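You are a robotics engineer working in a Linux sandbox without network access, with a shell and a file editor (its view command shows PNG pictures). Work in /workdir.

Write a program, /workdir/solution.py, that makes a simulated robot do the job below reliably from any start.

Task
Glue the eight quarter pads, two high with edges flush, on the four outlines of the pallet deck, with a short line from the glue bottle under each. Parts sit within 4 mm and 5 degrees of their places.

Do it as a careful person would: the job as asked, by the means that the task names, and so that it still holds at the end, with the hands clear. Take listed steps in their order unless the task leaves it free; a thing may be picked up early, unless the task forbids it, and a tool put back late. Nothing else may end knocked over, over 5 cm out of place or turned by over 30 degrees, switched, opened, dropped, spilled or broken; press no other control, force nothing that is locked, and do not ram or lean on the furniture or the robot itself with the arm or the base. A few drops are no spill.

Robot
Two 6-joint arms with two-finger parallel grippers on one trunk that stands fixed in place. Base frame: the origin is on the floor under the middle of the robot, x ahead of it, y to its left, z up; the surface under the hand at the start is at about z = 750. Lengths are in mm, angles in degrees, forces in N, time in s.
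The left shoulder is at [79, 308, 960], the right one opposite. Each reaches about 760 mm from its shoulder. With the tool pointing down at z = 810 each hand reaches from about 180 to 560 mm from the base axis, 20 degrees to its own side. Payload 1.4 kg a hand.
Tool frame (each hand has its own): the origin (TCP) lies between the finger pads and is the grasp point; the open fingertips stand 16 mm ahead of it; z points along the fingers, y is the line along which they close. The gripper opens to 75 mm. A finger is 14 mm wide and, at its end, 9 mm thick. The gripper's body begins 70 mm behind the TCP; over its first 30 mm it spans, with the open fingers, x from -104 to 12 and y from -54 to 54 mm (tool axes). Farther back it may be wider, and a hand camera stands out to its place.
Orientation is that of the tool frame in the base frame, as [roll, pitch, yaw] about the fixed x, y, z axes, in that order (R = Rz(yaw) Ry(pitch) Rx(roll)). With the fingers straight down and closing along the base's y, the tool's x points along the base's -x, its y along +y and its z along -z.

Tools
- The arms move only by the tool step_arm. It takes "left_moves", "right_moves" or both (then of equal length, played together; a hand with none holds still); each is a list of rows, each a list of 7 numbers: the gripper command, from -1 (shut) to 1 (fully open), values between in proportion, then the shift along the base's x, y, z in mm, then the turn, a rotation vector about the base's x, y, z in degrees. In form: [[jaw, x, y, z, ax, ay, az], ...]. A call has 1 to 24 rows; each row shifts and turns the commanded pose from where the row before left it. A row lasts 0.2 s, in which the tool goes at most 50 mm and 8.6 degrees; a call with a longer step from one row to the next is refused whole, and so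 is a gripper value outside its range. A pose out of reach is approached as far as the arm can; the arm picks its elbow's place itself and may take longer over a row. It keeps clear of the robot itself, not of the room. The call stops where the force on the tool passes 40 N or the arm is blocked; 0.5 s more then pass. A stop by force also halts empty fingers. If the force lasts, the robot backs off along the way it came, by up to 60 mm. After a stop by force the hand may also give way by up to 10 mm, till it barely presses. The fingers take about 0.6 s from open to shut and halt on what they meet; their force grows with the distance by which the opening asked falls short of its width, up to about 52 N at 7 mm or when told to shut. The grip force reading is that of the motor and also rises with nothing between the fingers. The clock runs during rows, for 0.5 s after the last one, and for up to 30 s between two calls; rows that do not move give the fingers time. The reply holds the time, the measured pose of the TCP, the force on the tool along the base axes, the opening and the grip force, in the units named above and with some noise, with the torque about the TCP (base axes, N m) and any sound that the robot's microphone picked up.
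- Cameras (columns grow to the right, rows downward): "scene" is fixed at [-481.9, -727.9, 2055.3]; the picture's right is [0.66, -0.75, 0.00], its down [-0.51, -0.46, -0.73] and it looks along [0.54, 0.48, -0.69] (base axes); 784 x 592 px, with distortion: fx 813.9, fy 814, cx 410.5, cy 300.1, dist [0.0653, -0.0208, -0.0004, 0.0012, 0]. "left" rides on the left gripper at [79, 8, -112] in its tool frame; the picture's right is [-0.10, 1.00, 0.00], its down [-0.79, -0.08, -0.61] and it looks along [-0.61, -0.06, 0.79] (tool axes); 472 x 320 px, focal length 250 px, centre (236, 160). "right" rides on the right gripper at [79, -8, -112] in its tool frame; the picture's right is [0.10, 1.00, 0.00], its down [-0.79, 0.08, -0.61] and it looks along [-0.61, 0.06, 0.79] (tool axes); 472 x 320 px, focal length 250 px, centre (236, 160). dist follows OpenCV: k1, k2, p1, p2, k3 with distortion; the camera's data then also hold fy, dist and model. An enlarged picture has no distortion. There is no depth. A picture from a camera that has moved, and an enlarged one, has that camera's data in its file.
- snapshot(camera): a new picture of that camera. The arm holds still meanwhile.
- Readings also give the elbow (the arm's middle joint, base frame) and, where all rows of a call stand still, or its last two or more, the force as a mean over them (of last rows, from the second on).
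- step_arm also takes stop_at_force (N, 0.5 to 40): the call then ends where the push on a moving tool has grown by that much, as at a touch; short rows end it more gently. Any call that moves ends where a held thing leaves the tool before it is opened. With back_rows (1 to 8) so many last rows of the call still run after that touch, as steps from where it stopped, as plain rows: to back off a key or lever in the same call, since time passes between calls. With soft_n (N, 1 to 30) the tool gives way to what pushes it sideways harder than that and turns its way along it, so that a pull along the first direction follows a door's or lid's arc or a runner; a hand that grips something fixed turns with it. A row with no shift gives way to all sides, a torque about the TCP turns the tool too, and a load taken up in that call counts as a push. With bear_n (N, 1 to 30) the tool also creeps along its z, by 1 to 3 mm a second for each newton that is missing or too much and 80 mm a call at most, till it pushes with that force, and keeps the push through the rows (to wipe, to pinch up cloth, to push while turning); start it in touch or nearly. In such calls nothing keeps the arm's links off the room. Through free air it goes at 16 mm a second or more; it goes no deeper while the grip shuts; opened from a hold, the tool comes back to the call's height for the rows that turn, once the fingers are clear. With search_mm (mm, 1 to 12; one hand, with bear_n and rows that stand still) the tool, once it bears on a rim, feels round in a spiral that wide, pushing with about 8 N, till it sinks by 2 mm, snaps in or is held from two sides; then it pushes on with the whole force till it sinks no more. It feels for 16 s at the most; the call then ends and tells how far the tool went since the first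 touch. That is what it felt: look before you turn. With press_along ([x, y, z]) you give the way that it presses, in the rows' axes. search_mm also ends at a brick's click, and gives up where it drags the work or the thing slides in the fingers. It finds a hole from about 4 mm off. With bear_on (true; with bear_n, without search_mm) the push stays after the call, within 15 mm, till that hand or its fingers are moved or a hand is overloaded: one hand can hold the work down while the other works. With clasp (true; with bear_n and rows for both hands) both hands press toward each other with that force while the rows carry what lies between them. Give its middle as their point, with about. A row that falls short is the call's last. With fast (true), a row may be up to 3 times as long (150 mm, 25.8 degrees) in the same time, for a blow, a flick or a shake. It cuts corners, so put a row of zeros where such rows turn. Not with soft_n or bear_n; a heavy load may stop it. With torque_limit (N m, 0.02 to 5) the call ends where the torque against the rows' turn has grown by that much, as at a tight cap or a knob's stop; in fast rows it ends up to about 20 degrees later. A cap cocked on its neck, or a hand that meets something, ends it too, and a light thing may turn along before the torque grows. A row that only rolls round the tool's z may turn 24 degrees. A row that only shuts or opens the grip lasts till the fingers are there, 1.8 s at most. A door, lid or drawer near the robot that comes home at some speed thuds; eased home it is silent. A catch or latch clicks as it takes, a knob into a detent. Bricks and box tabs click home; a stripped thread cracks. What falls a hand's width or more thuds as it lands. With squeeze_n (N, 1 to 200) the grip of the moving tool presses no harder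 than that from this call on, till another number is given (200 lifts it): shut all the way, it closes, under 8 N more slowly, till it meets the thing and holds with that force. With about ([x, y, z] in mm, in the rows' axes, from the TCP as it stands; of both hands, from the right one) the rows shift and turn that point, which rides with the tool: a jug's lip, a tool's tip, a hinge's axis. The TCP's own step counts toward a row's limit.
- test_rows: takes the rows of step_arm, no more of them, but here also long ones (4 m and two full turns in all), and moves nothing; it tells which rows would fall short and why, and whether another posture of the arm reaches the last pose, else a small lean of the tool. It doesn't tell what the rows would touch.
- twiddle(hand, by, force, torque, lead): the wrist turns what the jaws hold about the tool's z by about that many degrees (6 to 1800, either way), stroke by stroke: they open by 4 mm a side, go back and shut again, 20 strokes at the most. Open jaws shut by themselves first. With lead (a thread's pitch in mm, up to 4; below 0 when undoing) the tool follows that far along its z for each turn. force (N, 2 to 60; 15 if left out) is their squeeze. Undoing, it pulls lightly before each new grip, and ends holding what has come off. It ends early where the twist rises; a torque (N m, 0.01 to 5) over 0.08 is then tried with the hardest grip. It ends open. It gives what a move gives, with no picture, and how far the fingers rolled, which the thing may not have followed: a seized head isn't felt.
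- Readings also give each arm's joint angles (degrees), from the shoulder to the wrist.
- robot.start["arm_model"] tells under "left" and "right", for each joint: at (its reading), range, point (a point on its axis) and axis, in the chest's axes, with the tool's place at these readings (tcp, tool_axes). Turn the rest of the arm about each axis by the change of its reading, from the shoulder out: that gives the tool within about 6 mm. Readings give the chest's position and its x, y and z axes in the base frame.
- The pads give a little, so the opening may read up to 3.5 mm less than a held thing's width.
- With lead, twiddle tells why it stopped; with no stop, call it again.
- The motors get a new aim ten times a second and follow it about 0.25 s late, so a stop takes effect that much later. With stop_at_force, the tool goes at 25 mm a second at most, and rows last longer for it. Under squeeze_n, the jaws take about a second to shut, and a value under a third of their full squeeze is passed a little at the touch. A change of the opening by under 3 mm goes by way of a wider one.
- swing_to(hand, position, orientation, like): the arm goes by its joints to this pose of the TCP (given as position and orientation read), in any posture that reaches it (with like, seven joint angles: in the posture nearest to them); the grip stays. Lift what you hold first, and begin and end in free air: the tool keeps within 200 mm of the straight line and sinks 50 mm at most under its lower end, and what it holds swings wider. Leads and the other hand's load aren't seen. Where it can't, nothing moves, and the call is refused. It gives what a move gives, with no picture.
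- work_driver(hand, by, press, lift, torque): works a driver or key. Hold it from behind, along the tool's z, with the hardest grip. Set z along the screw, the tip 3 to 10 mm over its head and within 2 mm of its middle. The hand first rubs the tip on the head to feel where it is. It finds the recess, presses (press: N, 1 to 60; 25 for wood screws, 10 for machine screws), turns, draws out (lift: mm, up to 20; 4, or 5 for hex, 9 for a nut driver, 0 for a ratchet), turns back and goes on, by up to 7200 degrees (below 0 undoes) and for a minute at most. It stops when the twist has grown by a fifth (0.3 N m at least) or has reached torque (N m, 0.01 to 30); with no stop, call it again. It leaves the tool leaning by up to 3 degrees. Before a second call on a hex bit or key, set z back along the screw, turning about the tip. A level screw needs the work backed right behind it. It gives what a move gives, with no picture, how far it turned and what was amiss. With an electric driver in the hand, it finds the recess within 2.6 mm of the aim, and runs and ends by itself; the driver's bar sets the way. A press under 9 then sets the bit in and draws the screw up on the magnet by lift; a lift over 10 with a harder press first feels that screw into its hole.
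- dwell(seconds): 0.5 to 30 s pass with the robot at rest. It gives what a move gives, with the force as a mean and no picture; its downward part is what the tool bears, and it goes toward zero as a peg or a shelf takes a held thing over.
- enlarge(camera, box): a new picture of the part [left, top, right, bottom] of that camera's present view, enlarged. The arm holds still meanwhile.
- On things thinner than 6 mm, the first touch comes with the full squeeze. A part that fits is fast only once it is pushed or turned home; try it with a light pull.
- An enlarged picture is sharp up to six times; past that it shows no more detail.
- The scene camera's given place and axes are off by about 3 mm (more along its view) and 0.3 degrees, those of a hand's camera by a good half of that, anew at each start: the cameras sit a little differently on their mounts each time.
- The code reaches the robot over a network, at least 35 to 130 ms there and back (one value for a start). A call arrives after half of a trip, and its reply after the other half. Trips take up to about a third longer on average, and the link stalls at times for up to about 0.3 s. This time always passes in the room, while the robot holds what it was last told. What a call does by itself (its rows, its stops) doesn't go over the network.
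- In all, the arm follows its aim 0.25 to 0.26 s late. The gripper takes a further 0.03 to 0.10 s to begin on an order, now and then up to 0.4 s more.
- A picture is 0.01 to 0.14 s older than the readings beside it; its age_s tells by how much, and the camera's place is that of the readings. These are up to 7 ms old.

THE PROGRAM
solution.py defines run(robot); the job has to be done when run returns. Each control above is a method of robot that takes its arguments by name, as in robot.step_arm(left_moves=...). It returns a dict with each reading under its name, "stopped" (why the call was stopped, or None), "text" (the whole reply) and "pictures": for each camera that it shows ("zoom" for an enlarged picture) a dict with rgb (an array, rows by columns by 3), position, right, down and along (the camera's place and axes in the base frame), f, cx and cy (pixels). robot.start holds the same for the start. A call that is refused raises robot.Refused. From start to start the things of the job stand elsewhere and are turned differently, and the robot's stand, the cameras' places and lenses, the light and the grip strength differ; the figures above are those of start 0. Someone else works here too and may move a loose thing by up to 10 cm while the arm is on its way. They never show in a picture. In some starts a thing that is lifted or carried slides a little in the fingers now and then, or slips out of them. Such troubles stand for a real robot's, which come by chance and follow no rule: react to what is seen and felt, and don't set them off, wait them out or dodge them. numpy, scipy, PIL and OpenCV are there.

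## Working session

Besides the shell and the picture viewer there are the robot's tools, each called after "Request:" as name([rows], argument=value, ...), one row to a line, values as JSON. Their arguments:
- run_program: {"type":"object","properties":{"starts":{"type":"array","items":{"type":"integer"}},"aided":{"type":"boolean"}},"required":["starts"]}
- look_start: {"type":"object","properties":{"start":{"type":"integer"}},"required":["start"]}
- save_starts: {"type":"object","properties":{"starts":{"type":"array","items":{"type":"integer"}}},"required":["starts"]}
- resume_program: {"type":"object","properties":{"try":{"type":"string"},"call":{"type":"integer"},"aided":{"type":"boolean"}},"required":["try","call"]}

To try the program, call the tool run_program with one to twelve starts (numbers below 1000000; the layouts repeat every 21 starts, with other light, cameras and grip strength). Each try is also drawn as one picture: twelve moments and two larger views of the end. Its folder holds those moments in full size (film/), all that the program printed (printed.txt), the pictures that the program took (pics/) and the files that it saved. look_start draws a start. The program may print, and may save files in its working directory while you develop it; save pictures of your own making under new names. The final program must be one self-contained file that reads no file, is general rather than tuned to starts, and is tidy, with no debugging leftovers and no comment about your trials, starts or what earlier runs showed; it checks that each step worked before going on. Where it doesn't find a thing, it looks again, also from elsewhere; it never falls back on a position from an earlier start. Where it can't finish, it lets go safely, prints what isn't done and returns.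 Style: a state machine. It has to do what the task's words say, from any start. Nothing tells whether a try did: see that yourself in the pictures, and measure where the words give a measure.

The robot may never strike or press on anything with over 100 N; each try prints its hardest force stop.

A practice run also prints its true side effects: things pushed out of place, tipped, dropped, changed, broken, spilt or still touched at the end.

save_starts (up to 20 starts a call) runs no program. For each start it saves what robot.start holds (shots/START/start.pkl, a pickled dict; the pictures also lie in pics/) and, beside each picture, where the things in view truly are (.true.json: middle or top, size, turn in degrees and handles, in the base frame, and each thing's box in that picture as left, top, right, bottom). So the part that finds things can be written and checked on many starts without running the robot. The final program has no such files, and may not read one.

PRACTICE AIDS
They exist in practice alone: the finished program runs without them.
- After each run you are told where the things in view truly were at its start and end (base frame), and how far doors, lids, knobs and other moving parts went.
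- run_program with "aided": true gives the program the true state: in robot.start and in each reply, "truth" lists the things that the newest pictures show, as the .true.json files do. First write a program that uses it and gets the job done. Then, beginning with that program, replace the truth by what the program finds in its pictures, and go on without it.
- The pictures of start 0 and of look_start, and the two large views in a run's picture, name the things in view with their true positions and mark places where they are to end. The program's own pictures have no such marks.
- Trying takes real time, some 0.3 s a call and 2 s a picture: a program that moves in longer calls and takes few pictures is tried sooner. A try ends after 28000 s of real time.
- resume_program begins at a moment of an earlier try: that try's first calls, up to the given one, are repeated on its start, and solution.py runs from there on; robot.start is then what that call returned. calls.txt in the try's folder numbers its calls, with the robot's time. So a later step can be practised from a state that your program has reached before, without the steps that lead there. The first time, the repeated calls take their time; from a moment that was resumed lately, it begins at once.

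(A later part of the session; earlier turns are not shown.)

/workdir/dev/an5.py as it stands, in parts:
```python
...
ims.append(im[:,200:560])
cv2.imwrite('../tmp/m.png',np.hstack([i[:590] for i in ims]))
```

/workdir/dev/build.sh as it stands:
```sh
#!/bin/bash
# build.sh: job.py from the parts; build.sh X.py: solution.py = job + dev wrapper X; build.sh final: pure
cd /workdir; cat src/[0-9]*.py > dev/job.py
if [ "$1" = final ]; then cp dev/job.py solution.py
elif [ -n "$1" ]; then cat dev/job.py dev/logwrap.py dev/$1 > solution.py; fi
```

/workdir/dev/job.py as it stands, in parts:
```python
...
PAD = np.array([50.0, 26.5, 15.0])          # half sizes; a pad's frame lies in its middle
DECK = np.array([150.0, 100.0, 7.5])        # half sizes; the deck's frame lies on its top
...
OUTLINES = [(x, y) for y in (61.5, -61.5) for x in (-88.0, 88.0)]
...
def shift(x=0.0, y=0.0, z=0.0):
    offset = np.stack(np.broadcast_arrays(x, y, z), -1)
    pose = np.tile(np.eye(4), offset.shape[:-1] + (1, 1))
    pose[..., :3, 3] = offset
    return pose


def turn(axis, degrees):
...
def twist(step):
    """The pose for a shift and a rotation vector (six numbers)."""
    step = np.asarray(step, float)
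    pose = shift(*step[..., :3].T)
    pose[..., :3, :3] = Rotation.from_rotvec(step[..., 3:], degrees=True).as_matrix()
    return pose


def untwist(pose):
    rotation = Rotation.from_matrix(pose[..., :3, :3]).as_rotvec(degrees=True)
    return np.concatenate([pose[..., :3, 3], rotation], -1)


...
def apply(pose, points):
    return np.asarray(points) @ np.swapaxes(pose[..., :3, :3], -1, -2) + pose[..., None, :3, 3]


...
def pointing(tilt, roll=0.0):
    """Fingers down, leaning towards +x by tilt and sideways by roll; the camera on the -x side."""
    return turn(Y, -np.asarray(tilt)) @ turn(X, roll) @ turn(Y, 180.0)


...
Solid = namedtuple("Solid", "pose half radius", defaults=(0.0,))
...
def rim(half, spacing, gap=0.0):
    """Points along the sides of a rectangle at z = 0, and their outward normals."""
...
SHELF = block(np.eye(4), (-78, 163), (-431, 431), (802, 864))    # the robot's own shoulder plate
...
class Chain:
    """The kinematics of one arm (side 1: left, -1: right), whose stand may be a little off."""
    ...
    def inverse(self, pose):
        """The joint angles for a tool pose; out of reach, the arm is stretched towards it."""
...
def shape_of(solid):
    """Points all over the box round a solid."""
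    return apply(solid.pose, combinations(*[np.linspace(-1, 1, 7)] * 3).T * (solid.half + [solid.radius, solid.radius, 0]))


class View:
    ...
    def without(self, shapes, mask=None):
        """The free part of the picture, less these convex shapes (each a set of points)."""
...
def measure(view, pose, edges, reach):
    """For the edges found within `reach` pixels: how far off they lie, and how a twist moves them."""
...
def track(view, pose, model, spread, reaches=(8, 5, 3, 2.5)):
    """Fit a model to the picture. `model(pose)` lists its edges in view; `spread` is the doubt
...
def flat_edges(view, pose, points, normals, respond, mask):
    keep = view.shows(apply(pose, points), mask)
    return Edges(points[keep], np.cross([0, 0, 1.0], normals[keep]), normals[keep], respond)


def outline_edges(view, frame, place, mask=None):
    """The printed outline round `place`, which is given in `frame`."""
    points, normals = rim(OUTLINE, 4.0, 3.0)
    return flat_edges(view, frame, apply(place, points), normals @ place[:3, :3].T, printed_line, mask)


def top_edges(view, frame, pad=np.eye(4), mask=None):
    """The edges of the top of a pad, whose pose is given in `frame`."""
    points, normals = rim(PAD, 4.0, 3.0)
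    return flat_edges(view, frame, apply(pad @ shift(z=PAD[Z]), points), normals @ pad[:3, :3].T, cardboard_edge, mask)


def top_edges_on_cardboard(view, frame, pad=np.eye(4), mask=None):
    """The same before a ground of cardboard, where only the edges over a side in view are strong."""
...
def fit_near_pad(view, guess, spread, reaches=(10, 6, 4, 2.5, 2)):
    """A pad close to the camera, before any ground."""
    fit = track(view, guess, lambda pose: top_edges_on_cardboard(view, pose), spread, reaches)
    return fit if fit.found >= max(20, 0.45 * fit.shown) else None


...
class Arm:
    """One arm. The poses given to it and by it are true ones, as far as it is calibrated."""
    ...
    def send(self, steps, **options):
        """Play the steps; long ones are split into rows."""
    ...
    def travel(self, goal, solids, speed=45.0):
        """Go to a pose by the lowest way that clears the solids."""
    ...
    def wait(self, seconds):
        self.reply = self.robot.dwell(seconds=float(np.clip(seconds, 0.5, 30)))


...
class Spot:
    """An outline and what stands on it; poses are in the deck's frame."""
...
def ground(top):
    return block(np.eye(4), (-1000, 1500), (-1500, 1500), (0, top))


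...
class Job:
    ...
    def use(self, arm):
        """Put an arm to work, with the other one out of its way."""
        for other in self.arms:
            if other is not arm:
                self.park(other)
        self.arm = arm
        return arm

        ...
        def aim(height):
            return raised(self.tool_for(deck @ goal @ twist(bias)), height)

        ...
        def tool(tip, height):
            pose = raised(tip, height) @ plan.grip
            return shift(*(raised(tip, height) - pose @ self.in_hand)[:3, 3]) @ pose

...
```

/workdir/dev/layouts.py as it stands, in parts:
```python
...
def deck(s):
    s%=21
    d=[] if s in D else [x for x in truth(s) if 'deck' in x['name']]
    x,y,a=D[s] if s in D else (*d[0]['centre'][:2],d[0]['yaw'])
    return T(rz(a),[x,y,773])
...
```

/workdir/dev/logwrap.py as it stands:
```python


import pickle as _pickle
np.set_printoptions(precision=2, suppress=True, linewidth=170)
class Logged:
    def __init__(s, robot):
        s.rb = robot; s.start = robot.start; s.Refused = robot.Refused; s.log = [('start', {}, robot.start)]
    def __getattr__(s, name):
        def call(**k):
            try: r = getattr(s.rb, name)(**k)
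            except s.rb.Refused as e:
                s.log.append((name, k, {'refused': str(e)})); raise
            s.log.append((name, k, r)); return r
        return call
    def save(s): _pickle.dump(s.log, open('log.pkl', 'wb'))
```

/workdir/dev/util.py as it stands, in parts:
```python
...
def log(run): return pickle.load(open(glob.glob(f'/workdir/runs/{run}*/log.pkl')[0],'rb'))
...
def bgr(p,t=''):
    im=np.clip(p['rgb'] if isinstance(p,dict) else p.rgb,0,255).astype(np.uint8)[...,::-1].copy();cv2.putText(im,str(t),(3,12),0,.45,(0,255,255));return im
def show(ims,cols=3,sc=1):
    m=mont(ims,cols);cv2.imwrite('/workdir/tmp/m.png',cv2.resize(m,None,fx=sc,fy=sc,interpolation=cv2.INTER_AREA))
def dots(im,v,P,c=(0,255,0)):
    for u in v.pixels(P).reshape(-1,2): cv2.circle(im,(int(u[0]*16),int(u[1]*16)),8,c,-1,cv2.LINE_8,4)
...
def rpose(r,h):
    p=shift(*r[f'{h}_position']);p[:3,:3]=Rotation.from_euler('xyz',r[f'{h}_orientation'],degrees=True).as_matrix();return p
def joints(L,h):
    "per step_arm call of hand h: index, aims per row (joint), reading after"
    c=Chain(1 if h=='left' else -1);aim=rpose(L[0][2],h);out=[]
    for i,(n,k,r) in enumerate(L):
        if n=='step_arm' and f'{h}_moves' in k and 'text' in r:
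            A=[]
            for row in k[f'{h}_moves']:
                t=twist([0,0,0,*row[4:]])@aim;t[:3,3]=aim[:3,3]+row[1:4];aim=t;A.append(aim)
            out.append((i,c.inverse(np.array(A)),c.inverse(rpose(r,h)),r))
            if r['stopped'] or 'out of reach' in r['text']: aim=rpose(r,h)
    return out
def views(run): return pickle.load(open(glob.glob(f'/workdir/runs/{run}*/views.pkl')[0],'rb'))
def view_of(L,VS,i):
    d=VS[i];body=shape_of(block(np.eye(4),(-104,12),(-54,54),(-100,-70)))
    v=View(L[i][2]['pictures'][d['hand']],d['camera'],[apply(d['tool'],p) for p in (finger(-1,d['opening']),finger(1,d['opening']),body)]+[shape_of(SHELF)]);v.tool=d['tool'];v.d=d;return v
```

View /workdir/tmp/m.png

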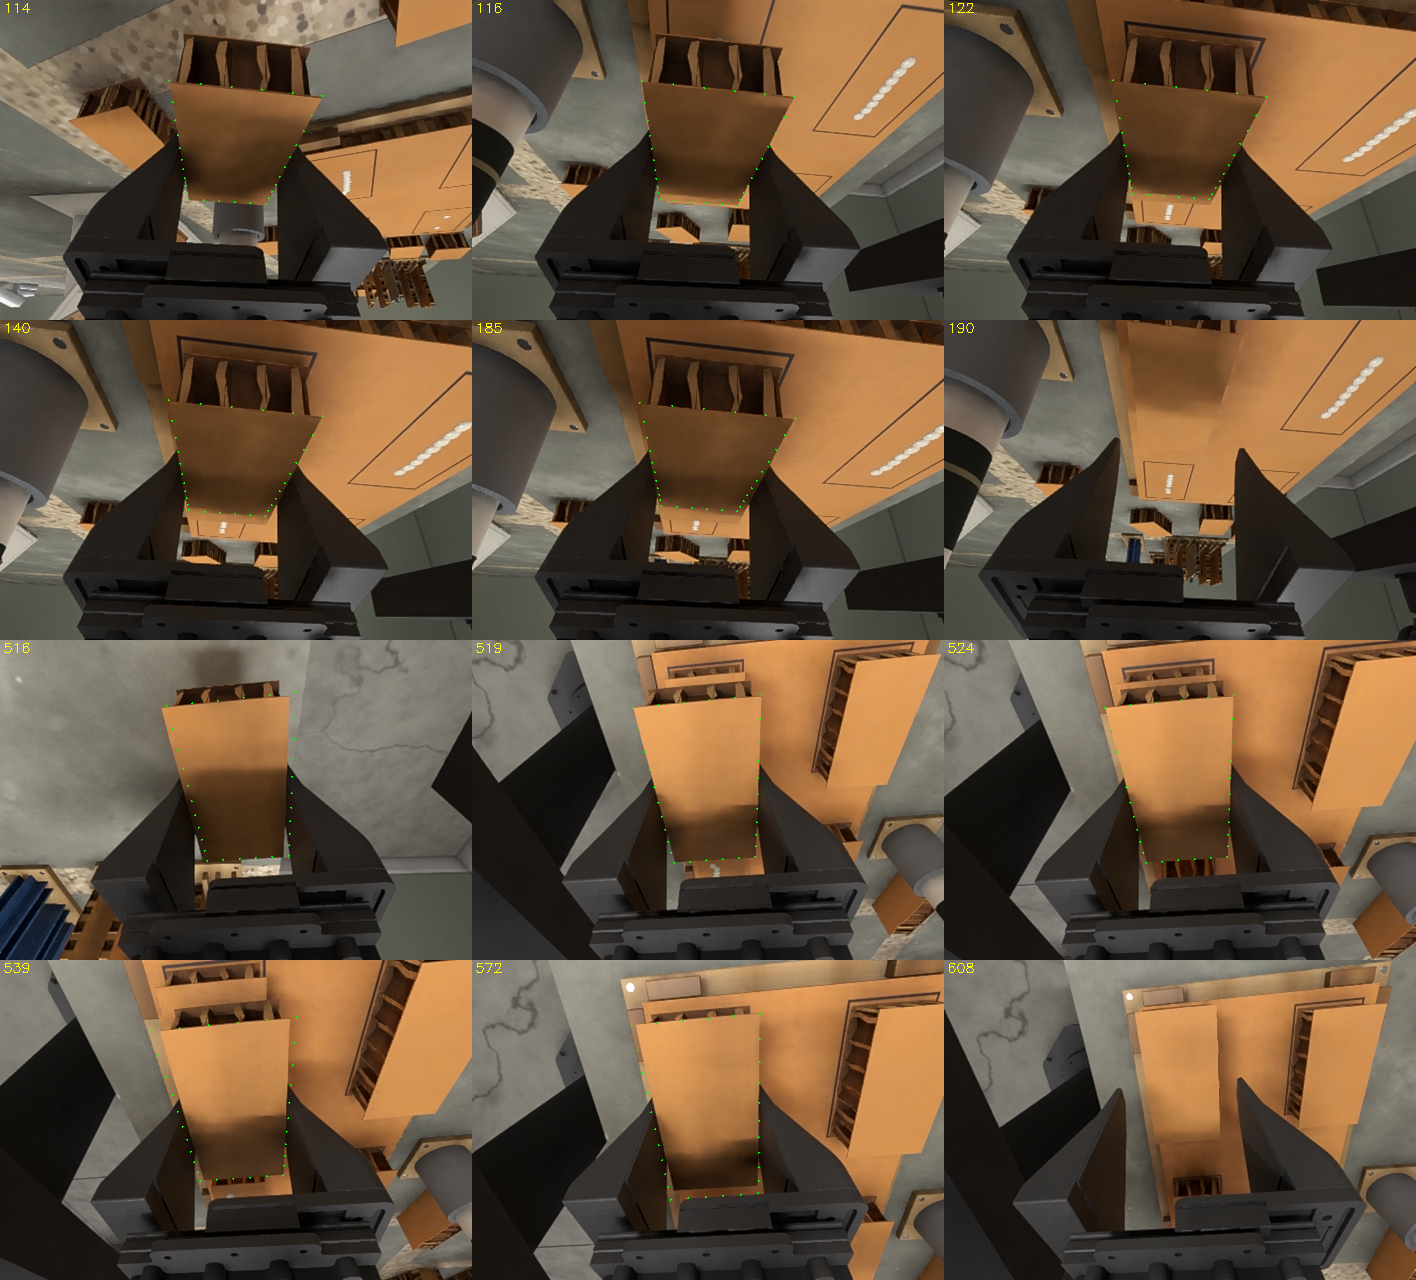

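```bash
cd /workdir; cat > dev/x_steps.py <<'E'
def run(robot):
    rb=Logged(robot)
    try:
        a=Arm(rb,'right');sol=[SHELF,ground(790)]
        for r,tilt in ((510,0),(360,0)):
            a.travel(a.motors.stand@turn(Z,10)@shift(r,0,-120)@pointing(tilt),sol)
            for _ in range(3): a.wait(.5)
            for ax,n,d in ((2,14,-1.5),(2,14,1.5),(0,10,-1.5),(0,10,1.5),(1,6,1),(1,6,-1)):
                for k in range(n):
                    st=np.zeros((5,6));st[0,ax]=d;a.send(st)
            for d in (-12,24,-24):
                st=np.zeros((1,6));st[0,2]=d;a.send(st)
                for _ in range(4): a.wait(.5)
    finally: rb.save()
E
dev/build.sh x_steps.py
```

```text
(no output)
```

Request:
run_program(starts=[1], aided=true)

```text
start 1: the program ran to its end; ended at 236 s after 158 calls; force stops 0; side effects: none; picture: runs/016_start1/film.png
truly, at the start (base frame, mm): quarter pad middle [310.0, -164.0, 765.0], turned -19.0 degrees; quarter pad middle [299.0, 409.0, 765.0], turned -85.0 degrees; quarter pad middle [423.0, -177.0, 765.0], turned -88.0 degrees; quarter pad middle [377.0, 374.0, 765.0], turned -86.0 degrees; quarter pad middle [534.0, -126.0, 765.0], turned -118.0 degrees; quarter pad middle [619.0, 269.0, 765.0], turned -87.0 degrees; quarter pad middle [637.0, -94.0, 765.0], turned 86.0 degrees; quarter pad middle [497.0, 416.0, 765.0], turned 115.0 degrees; short wall middle [314.0, 655.0, 808.0], turned -90.0 degrees; short wall middle [347.0, 655.0, 808.0], turned -90.0 degrees; white divider middle [380.0, 655.0, 800.0], turned -90.0 degrees; long wall middle [413.0, 655.0, 808.0], turned -90.0 degrees; long wall middle [446.0, 655.0, 808.0], turned -90.0 degrees; corner post middle [545.0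, 590.0, 821.0], turned 180.0 degrees; corner protector middle [445.0, -452.0, 830.0], turned 10.0 degrees; pallet deck middle [415.0, 120.0, 765.0], turned -90.0 degrees
truly, at the end (base frame, mm): quarter pad middle [310.0, -164.0, 765.0], turned -19.0 degrees; quarter pad middle [299.0, 409.0, 765.0], turned -85.0 degrees; quarter pad middle [423.0, -177.0, 765.0], turned -88.0 degrees; quarter pad middle [377.0, 374.0, 765.0], turned -86.0 degrees; quarter pad middle [527.0, -117.0, 765.0], turned -113.0 degrees; quarter pad middle [619.0, 269.0, 765.0], turned -87.0 degrees; quarter pad middle [637.0, -94.0, 765.0], turned 86.0 degrees; quarter pad middle [497.0, 416.0, 765.0], turned 115.0 degrees; corner protector middle [445.0, -452.0, 830.0], turned 10.0 degrees; short wall middle [314.0, 655.0, 808.0], turned -90.0 degrees; short wall middle [347.0, 655.0, 808.0], turned -90.0 degrees; white divider middle [380.0, 655.0, 800.0], turned -90.0 degrees; long wall middle [413.0, 655.0, 808.0], turned -90.0 degrees; foam-tipped glue bottle middle [595.0, 30.0, 839.0], turned -90.0 degrees; long wall middle [446.0, 655.0, 808.0], turned -90.0 degrees; corner post middle [545.0, 590.0, 821.0], turned 180.0 degrees
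```

```bash
cd /workdir/dev; python - <<'E'
from util import *
import matplotlib;matplotlib.use('Agg');import matplotlib.pyplot as plt
L=log('016');c=Chain(-1);aim=rpose(L[0][2],'right');A=[];Q=[];J=[]
for n,k,r in L[1:]:
    if n=='step_arm':
        for row in k['right_moves']:
            t=twist([0,0,0,*row[4:]])@aim;t[:3,3]=aim[:3,3]+row[1:4];aim=t
    A.append(aim);Q.append(rpose(r,'right'))
A=np.array(A);Q=np.array(Q);qa=c.inverse(A);qq=c.inverse(Q)
f,ax=plt.subplots(8,2,figsize=(14,13))
for col,sl in enumerate((slice(0,79),slice(79,None))):
    for j in range(3): ax[j,col].plot(A[sl,j,3],'.-');ax[j,col].plot(Q[sl,j,3],'.-');ax[j,col].set_ylabel('xyz'[j]);ax[j,col].grid()
    for j in range(5): ax[3+j,col].plot(qa[sl,j],'.-');ax[3+j,col].plot(qq[sl,j],'.-');ax[3+j,col].set_ylabel(f'j{j+1}');ax[3+j,col].grid()
plt.tight_layout();plt.savefig('../tmp/m.png',dpi=90)
E
```

```text
Traceback (most recent call last):
  File "<stdin>", line 2, in <module>
ModuleNotFoundError: No module named 'matplotlib'
```

View /workdir/tmp/m.png

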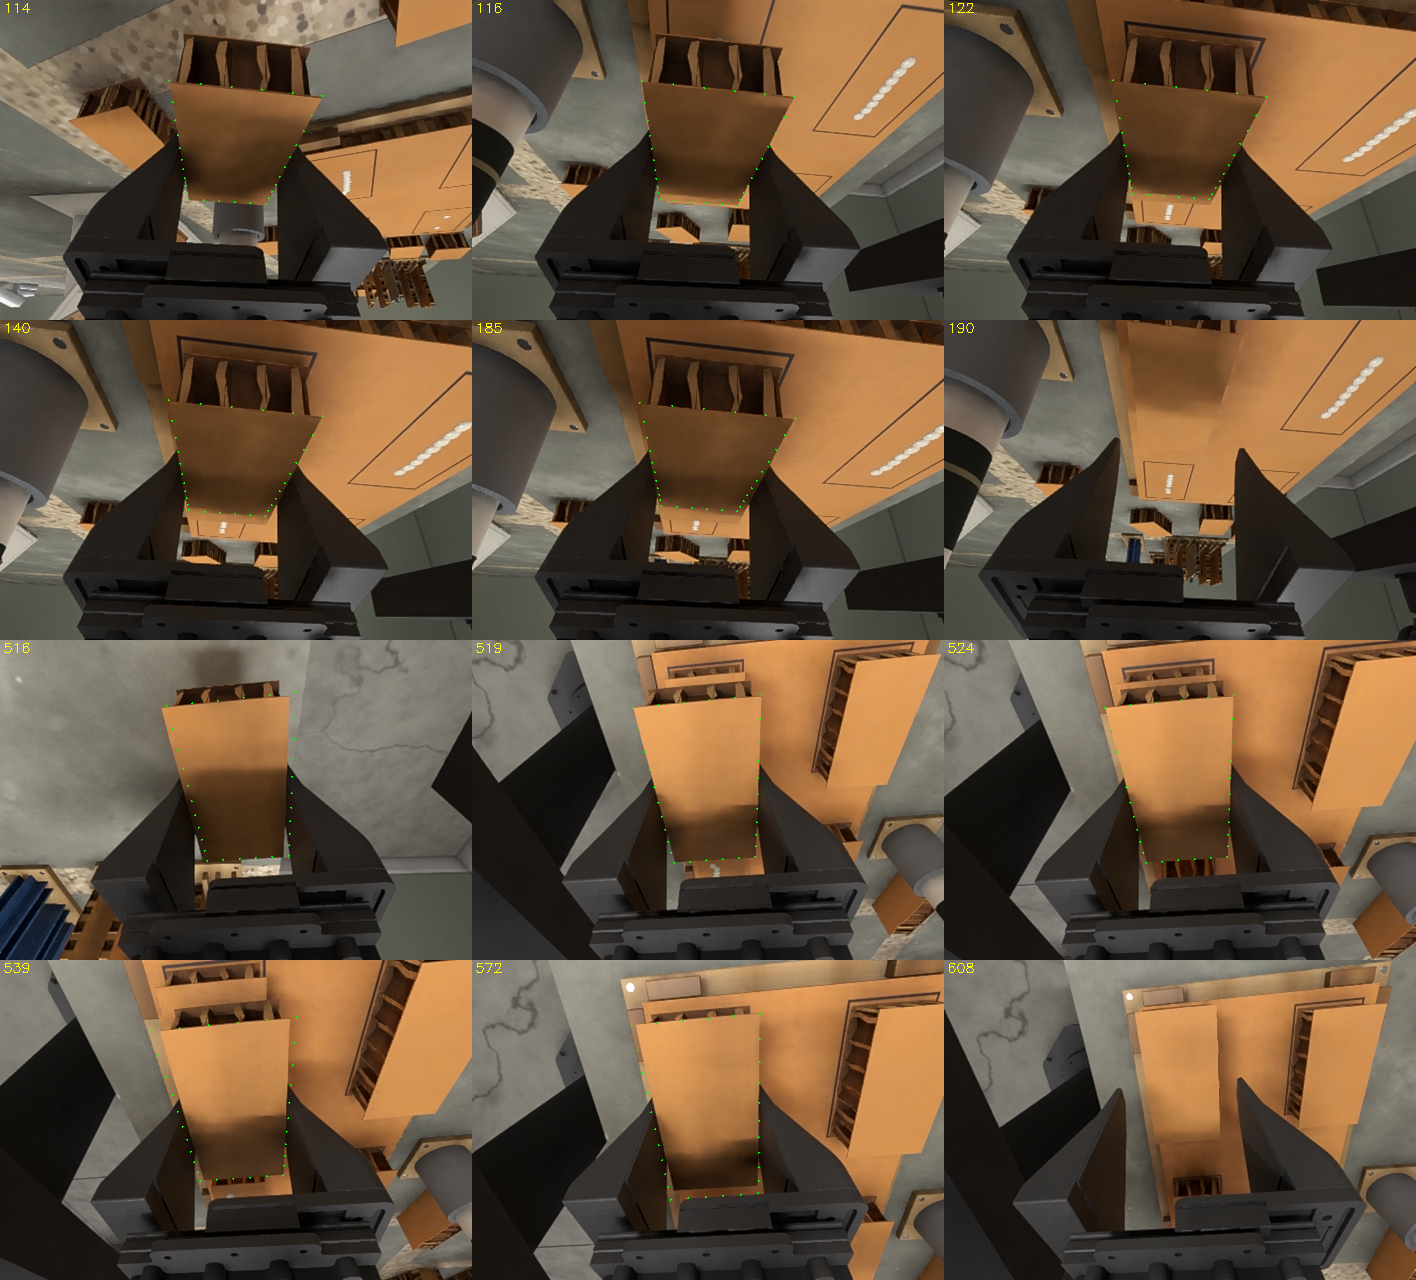

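```bash
cd /workdir/dev; cat >> util.py <<'E'
def plot(series,t='',w=600,h=120):
    im=np.full((h,w,3),255,np.uint8);lo=min(np.min(s) for s in series);hi=max(np.max(s) for s in series)+1e-6
    for s,c in zip(series,((200,0,0),(0,0,220),(0,150,0))):
        P=np.c_[np.linspace(4,w-4,len(s)),h-5-(np.array(s)-lo)/(hi-lo)*(h-10)].astype(np.int32);cv2.polylines(im,[P],False,c,1)
        for p in P: cv2.circle(im,tuple(map(int,p)),1,c,-1)
    cv2.putText(im,f'{t} {lo:.1f}..{hi:.1f}',(w//2-40,12),0,.42,(0,0,0));im[-1]=0;return im
E
python - <<'E'
from util import *
L=log('016');c=Chain(-1);aim=rpose(L[0][2],'right');A=[];Q=[];J=[]
for n,k,r in L[1:]:
    if n=='step_arm':
        for row in k['right_moves']:
            t=twist([0,0,0,*row[4:]])@aim;t[:3,3]=aim[:3,3]+row[1:4];aim=t
    A.append(aim);Q.append(rpose(r,'right'))
A=np.array(A);Q=np.array(Q);qa=c.inverse(A);qq=c.inverse(Q);ims=[]
S=(slice(0,79),slice(79,None))
for j in range(3): ims+=[plot([A[sl,j,3],Q[sl,j,3]],'xyz'[j]) for sl in S]
for j in range(4): ims+=[plot([qa[sl,j],qq[sl,j]],f'j{j+1}') for sl in S]
show(ims,2,1)
print(qq[-15:]-qq[-16:-1])
E
```

```text
[[ 0.    0.68  0.74 -1.52  0.    0.  ]
 [ 0.    0.05 -0.07  0.12 -0.    0.  ]
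 [-0.01 -0.01  0.05 -0.03  0.   -0.01]
 [ 0.    0.01  0.01 -0.02  0.    0.  ]
 [ 0.   -0.02  0.03 -0.01 -0.    0.  ]
 [ 0.01 -0.33 -0.95  3.58 -0.02  0.01]
 [-0.04 -0.05 -0.24 -0.01  0.   -0.04]
 [-0.    0.01 -0.04  0.03  0.   -0.  ]
 [-0.    0.01 -0.04  0.03  0.   -0.  ]
 [-0.    0.01 -0.04  0.03  0.   -0.  ]
 [ 0.02  0.12  1.09 -3.82  0.02  0.02]
 [ 0.01  0.06  0.04  0.1  -0.    0.01]
 [ 0.   -0.01  0.04 -0.03  0.    0.  ]
 [ 0.   -0.01  0.04 -0.03  0.    0.  ]
 [-0.01  0.07 -0.09  0.13 -0.   -0.01]]
```

View /workdir/tmp/m.png

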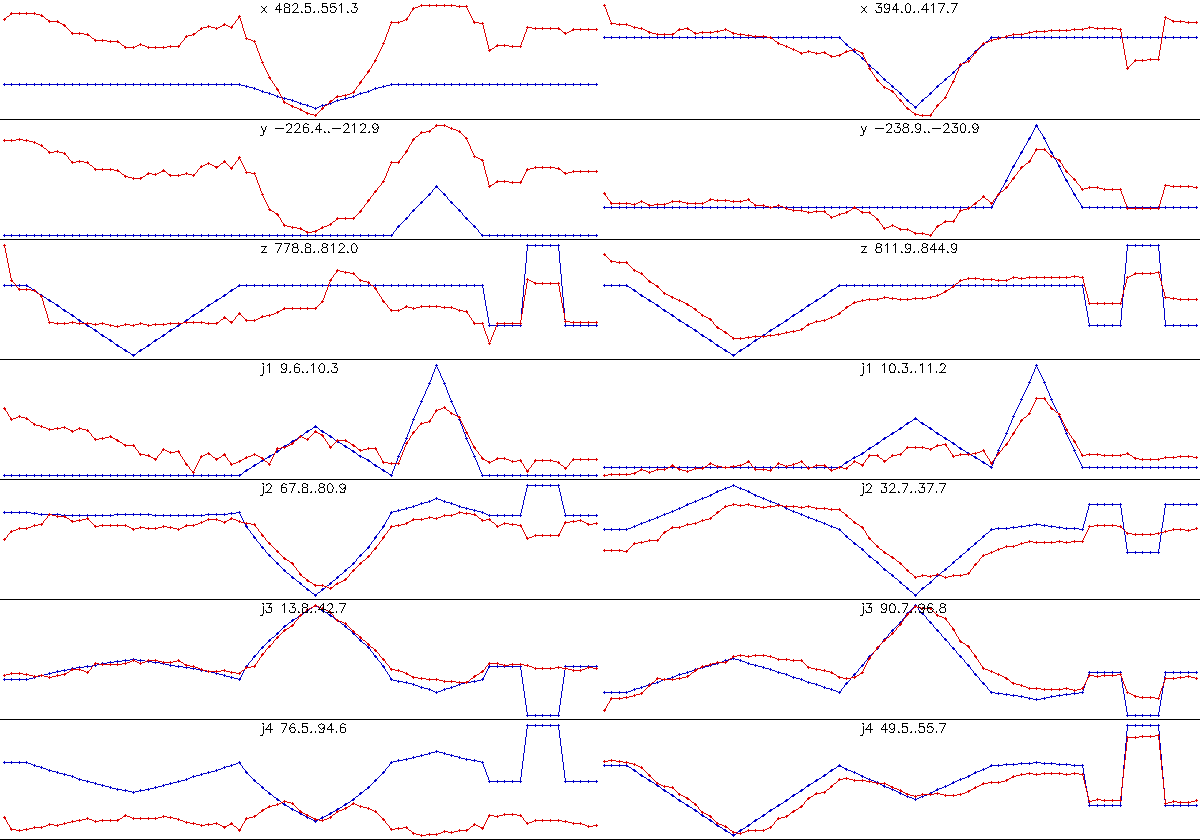

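```bash
cd /workdir/dev; cat > t_sight.py <<'E'
from util import *
def sight(view,deck,spots,k,hidden,spread,mode,im=None):
    spot=spots[k]
    pads=[(Solid(deck@p,PAD+0.5),len(s.pads[:n+1])) for s in spots for n,p in enumerate(s.pads)]
    def mask(level): return view.without([*hidden,*[shape_of(s) for s,n in pads if n>level]])
    M=[mask(l) for l in (0,1,2)]
    def model(frame,faint=False):
        G=[]
        for o in spots:
            G.append(outline_edges(view,frame,inv(spot.place)@o.place,M[0]))
            if o.pads: G+=top_edges_on_cardboard(view,frame,inv(spot.place)@o.pads[-1],M[len(o.pads)])[:1+faint]
        if 'deck' in mode:
            P,N=rim(DECK,5.,5.);P=apply(inv(spot.place),P);to=apply(inv(frame),[view.eye])-P
            k=((to*N).sum(1)>.12*norm(to,axis=1))
            G.append(flat_edges(view,frame,P[k],N[k],cardboard_edge,M[0]))
            if 'all' in mode: G.append(flat_edges(view,frame,P[~k],N[~k],faint_edge,M[0]))
        return G
    fit=track(view,deck@spot.place,lambda f:model(f,'faint' in mode),spread,(6,4,3,2,2))
    if im is not None:
        for g in model(fit.pose,'faint' in mode): dots(im,view,apply(fit.pose,g.points),(0,255,0) if g.respond is printed_line else (255,0,0) if g.respond is cardboard_edge else (255,0,255))
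    return fit
L=log('015');VS=views('015');ims=[]
for k,ref,ids in ((3,200,(202,208,228)),(2,338,(341,347,357)),(2,516,(519,524,532,539,572,586))):
    H=VS[ids[0]]['in_hand']
    for i in ids:
        v=view_of(L,VS,i);D=v.d['deck'];spots=[Spot(shift(*o),p) for o,p in zip(OUTLINES,v.d['pads'])]
        hid=[shape_of(Solid(v.tool@H,PAD+1))];o=[]
        for mode in ('','deck','deck all faint'):
            im=bgr(v,i) if mode=='deck' else None
            f=sight(v,D,spots,k,hid,(2.5,2.5,1.5,.3,.3,.5),mode,im);sd=np.sqrt(np.diag(inv(f.information)))
            o.append(f'{untwist(inv(D@spots[k].place)@f.pose)[[0,1,2,5]]} {f.found}/{f.shown} sd{sd[:2]}')
            if im is not None: ims.append(im)
        print(i,' | '.join(o))
show(ims,3,1)
E
python t_sight.py
```

```text
Traceback (most recent call last):
  File "/workdir/dev/t_sight.py", line 30, in <module>
    f=sight(v,D,spots,k,hid,(2.5,2.5,1.5,.3,.3,.5),mode,im);sd=np.sqrt(np.diag(inv(f.information)))
  File "/workdir/dev/t_sight.py", line 18, in sight
    fit=track(view,deck@spot.place,lambda f:model(f,'faint' in mode),spread,(6,4,3,2,2))
  File "/workdir/dev/job.py", line 372, in track
    groups = [edges for edges in model(now) if len(edges.points)]
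                                 ~~~~~^^^^^
  File "/workdir/dev/t_sight.py", line 18, in <lambda>
    fit=track(view,deck@spot.place,lambda f:model(f,'faint' in mode),spread,(6,4,3,2,2))
                                            ~~~~~^^^^^^^^^^^^^^^^^^^
  File "/workdir/dev/t_sight.py", line 15, in model
    G.append(flat_edges(view,frame,P[k],N[k],cardboard_edge,M[0]))
             ~~~~~~~~~~^^^^^^^^^^^^^^^^^^^^^^^^^^^^^^^^^^^^^^^^^^
  File "/workdir/dev/job.py", line 388, in flat_edges
    keep = view.shows(apply(pose, points), mask)
  File "/workdir/dev/job.py", line 295, in shows
    return self.sample(self.free if mask is None else mask, self.pixels(points)) > 0
           ~~~~~~~~~~~^^^^^^^^^^^^^^^^^^^^^^^^^^^^^^^^^^^^^^^^^^^^^^^^^^^^^^^^^^
  File "/workdir/dev/job.py", line 291, in sample
    grid = pixels.reshape(-1, pixels.shape[-2], 2).astype(np.float32)
           ~~~~~~~~~~~~~~^^^^^^^^^^^^^^^^^^^^^^^^^
ValueError: cannot reshape array of size 0 into shape (0,2)
```

View /workdir/tmp/m.png

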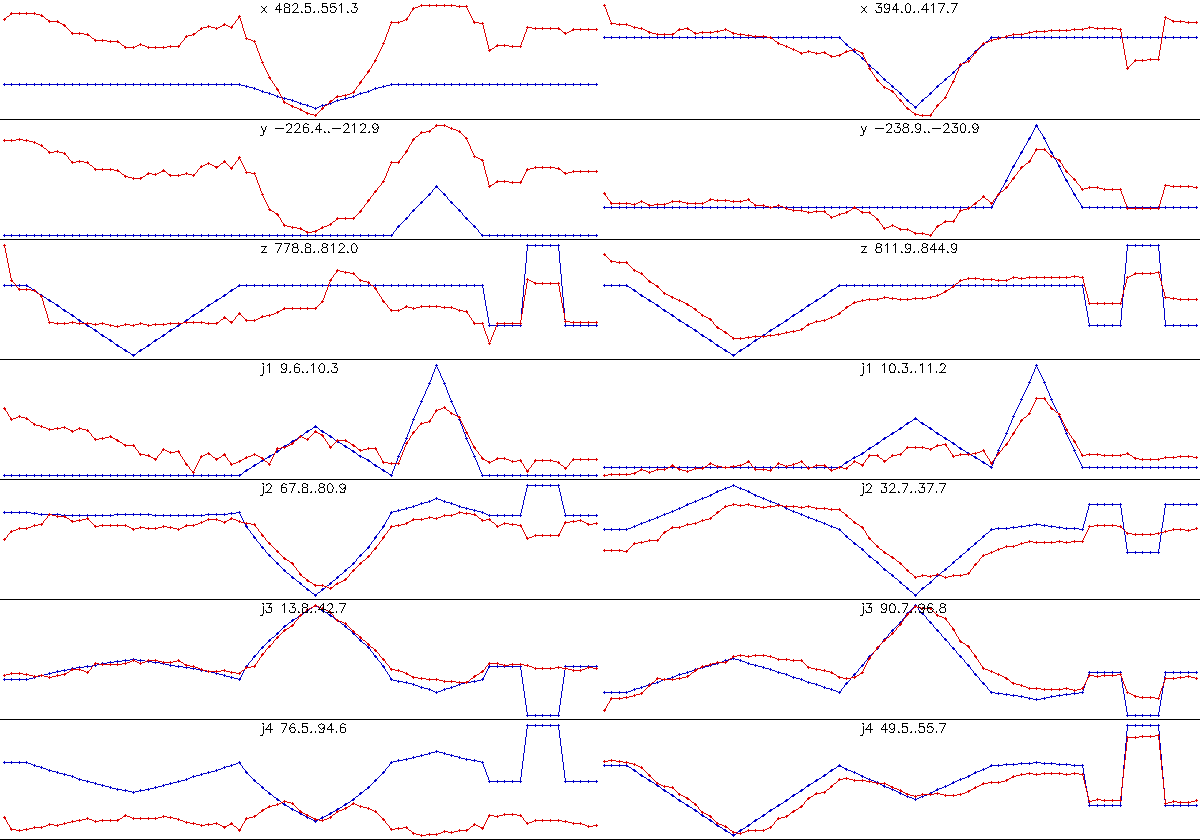

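```bash
cd /workdir/dev; sed -i 's/            G.append(flat_edges(view,frame,P\[k\],N\[k\],cardboard_edge,M\[0\]))/            if k.any(): G.append(flat_edges(view,frame,P[k],N[k],cardboard_edge,M[0]))/; s/for mode in (.*):/for mode in ("","deck all","deck all faint"):/; s/if mode==.deck. else/if mode=="deck all" else/' t_sight.py; python t_sight.py
```

```text
202 [ 2.15 -0.43  0.06  0.14] 68/73 sd[0.16 0.22] | [ 2.17 -0.58  0.33  0.07] 96/99 sd[0.15 0.16] | [ 2.13 -0.57  0.21  0.08] 107/121 sd[0.15 0.15]
208 [ 2.1   0.46 -0.16  0.04] 38/42 sd[0.41 0.51] | [ 2.44  0.29 -0.04  0.04] 65/69 sd[0.16 0.18] | [ 2.38  0.23 -0.03  0.1 ] 65/77 sd[0.15 0.18]
228 [ 0.   -0.84 -0.27  0.07] 18/34 sd[2.5 1.2] | [ 2.38 -0.13 -1.08 -0.01] 44/60 sd[0.17 0.19] | [ 2.18 -0.44 -0.86  0.32] 49/67 sd[0.17 0.19]
341 [ 0.78  1.5  -1.43  0.09] 53/58 sd[0.22 0.47] | [0.41 0.12 0.75 0.1 ] 72/87 sd[0.14 0.19] | [0.43 0.18 0.67 0.07] 96/117 sd[0.14 0.18]
347 [ 0.36 -0.16  0.05  0.12] 42/44 sd[0.26 1.05] | [ 0.22 -0.23  0.17  0.05] 68/70 sd[0.1  0.18] | [ 0.22 -0.21  0.18  0.06] 80/82 sd[0.1  0.15]
357 [ 0.41 -1.08  0.05  0.24] 29/31 sd[0.61 0.92] | [ 0.05 -0.77 -0.29  0.03] 56/58 sd[0.11 0.21] | [ 0.05 -0.75 -0.28  0.04] 64/68 sd[0.11 0.18]
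519 [1.23 0.4  0.15 0.31] 47/48 sd[0.37 0.78] | [0.44 0.09 0.62 0.09] 68/83 sd[0.19 0.26] | [0.48 0.13 0.42 0.06] 108/135 sd[0.17 0.24]
524 [ 0.95 -0.33 -0.    0.37] 41/55 sd[0.34 0.88] | [ 0.2  -0.44  0.05 -0.  ] 62/88 sd[0.16 0.2 ] | [ 0.32 -0.38  0.03  0.05] 86/113 sd[0.19 0.18]
532 [ 0.49 -0.46 -0.09  0.38] 36/52 sd[0.4  0.96] | [ 0.65  0.01 -0.72  0.18] 55/69 sd[0.21 0.23] | [ 0.65  0.06 -0.76  0.22] 75/92 sd[0.2 0.2]
539 [-1.   -1.82  0.09  0.31] 44/55 sd[0.39 0.78] | [-0.7  -1.29 -0.71  0.3 ] 57/61 sd[0.22 0.25] | [-0.69 -1.26 -0.73  0.33] 89/104 sd[0.19 0.13]
572 [-0.88 -0.93 -0.23 -0.03] 35/35 sd[0.59 0.88] | [-1.35 -1.52  0.6  -0.17] 83/83 sd[0.15 0.41] | [-1.36 -1.01 -0.19 -0.22] 106/109 sd[0.15 0.3 ]
586 [-1.28 -0.99 -0.18  0.07] 36/36 sd[0.59 0.89] | [-1.43 -1.47  0.45  0.08] 67/69 sd[0.27 0.41] | [-1.5  -0.96 -0.26  0.02] 89/91 sd[0.27 0.3 ]
```

View /workdir/tmp/m.png

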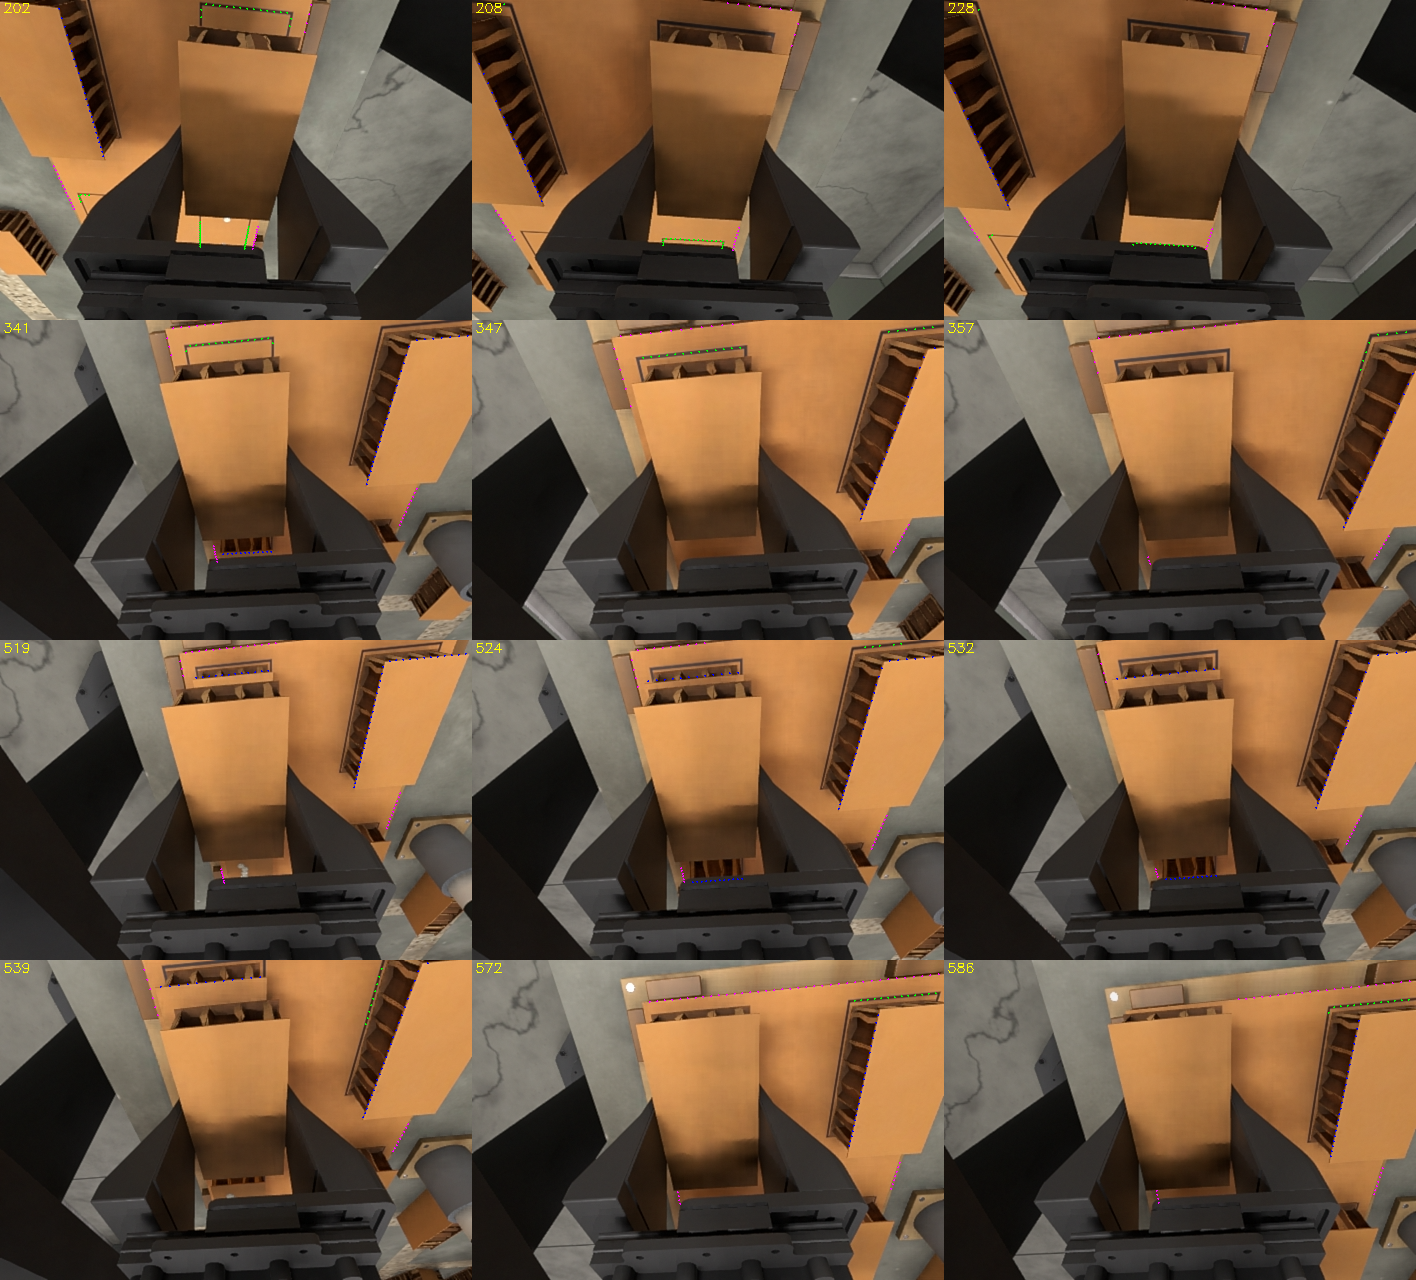

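```bash
cd /workdir/dev; python - <<'E'
from util import *
L=log('015');VS=views('015')
for ref,end in ((114,186),(200,229),(245,294),(338,358),(516,604)):
    v=view_of(L,VS,ref);H0=v.d['in_hand'];sp=(5,3,4,2,5,2)
    a=fit_near_pad(v,v.tool@H0,sp);b=track(v,v.tool@H0,lambda p:[top_edges(v,p)],sp,(12,8,5,3,2))
    for f in (a,b): print(ref,untwist(inv(v.tool@H0)@f.pose),f.found,f.shown,np.sqrt(np.diag(inv(f.information))))
    H=inv(v.tool)@b.pose;o=[]
    for i in [i for i in VS if ref<=i<end]:
        v=view_of(L,VS,i);e=top_edges_on_cardboard(v,v.tool@H)[0];off,sl=measure(v,v.tool@H,e,6)
        o.append(f'{np.median(off):.2f}({len(off)}/{len(e.points)})')
    print('   ',' '.join(o))
E
```

```text
114 [ 0.23  0.14  0.54  0.61 -0.3  -0.21] 36 36 [0.43 0.21 0.3  0.55 0.2  0.25]
114 [ 0.21  0.2   0.55  0.54 -0.31 -0.06] 36 36 [0.43 0.22 0.3  0.57 0.2  0.26]
    0.05(12/12) 0.93(11/12) 0.75(10/12) 0.81(10/12) 0.85(10/12) 0.71(10/12) -0.06(10/12) -0.04(10/12) -0.09(10/12) -0.20(10/12) -0.09(10/12) -1.12(9/12) -1.03(9/12) -1.16(9/12) -1.20(9/12) -1.61(10/12)
200 [-0.39  0.36  0.14 -0.24  0.41 -0.02] 40 40 [0.21 0.25 0.32 0.8  0.28 0.27]
200 [ 1.22  0.58  3.88 -0.17 -5.32  0.16] 28 39 [0.23 0.35 0.49 1.38 0.5  0.33]
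    0.02(12/12) 0.12(12/12) 0.11(11/12) 0.15(11/12) 0.23(11/12) 0.16(11/12) 0.23(11/12)
245 [-1.   -2.52  0.3   0.57  0.39  0.39] 38 39 [0.25 0.28 0.35 0.98 0.31 0.28]
245 [-0.93 -2.72  0.27  0.43  0.3   0.19] 36 41 [0.26 0.34 0.35 1.11 0.34 0.34]
    -0.00(12/12) 0.22(11/12) 0.10(11/12) 0.11(11/12) 0.13(11/12) 0.11(11/12) 0.18(11/12) 0.13(11/12) 0.14(11/12) 0.11(11/12) 0.18(11/12)
338 [ 0.14 -1.95 -0.26 -0.01  0.07 -0.32] 41 41 [0.27 0.23 0.39 0.83 0.33 0.25]
338 [ 0.22 -2.08 -0.5  -0.08  0.07 -0.47] 42 42 [0.26 0.24 0.38 0.85 0.32 0.25]
    0.03(12/12) -0.03(12/12) -0.02(11/12) -0.03(11/12) -0.03(11/12) -0.02(11/12) -0.04(11/12)
516 [ 0.91 -3.36 -0.13 -1.22 -0.52 -0.54] 41 41 [0.27 0.24 0.39 1.   0.36 0.23]
516 [ 0.74 -3.17 -0.34 -0.15 -0.02 -0.58] 37 42 [0.28 0.28 0.39 1.26 0.4  0.23]
    0.06(12/12) -0.00(12/12) 0.01(12/12) -0.01(12/12) -2.40(12/12) -2.73(12/12) -4.98(11/12) -5.20(11/12) -5.14(11/12) -1.98(12/12) 1.16(12/12) 2.95(11/12) 2.97(11/12) 2.92(11/12) 2.89(11/12) 2.88(11/12) 2.87(11/12) 2.89(11/12) 2.94(11/12)
```

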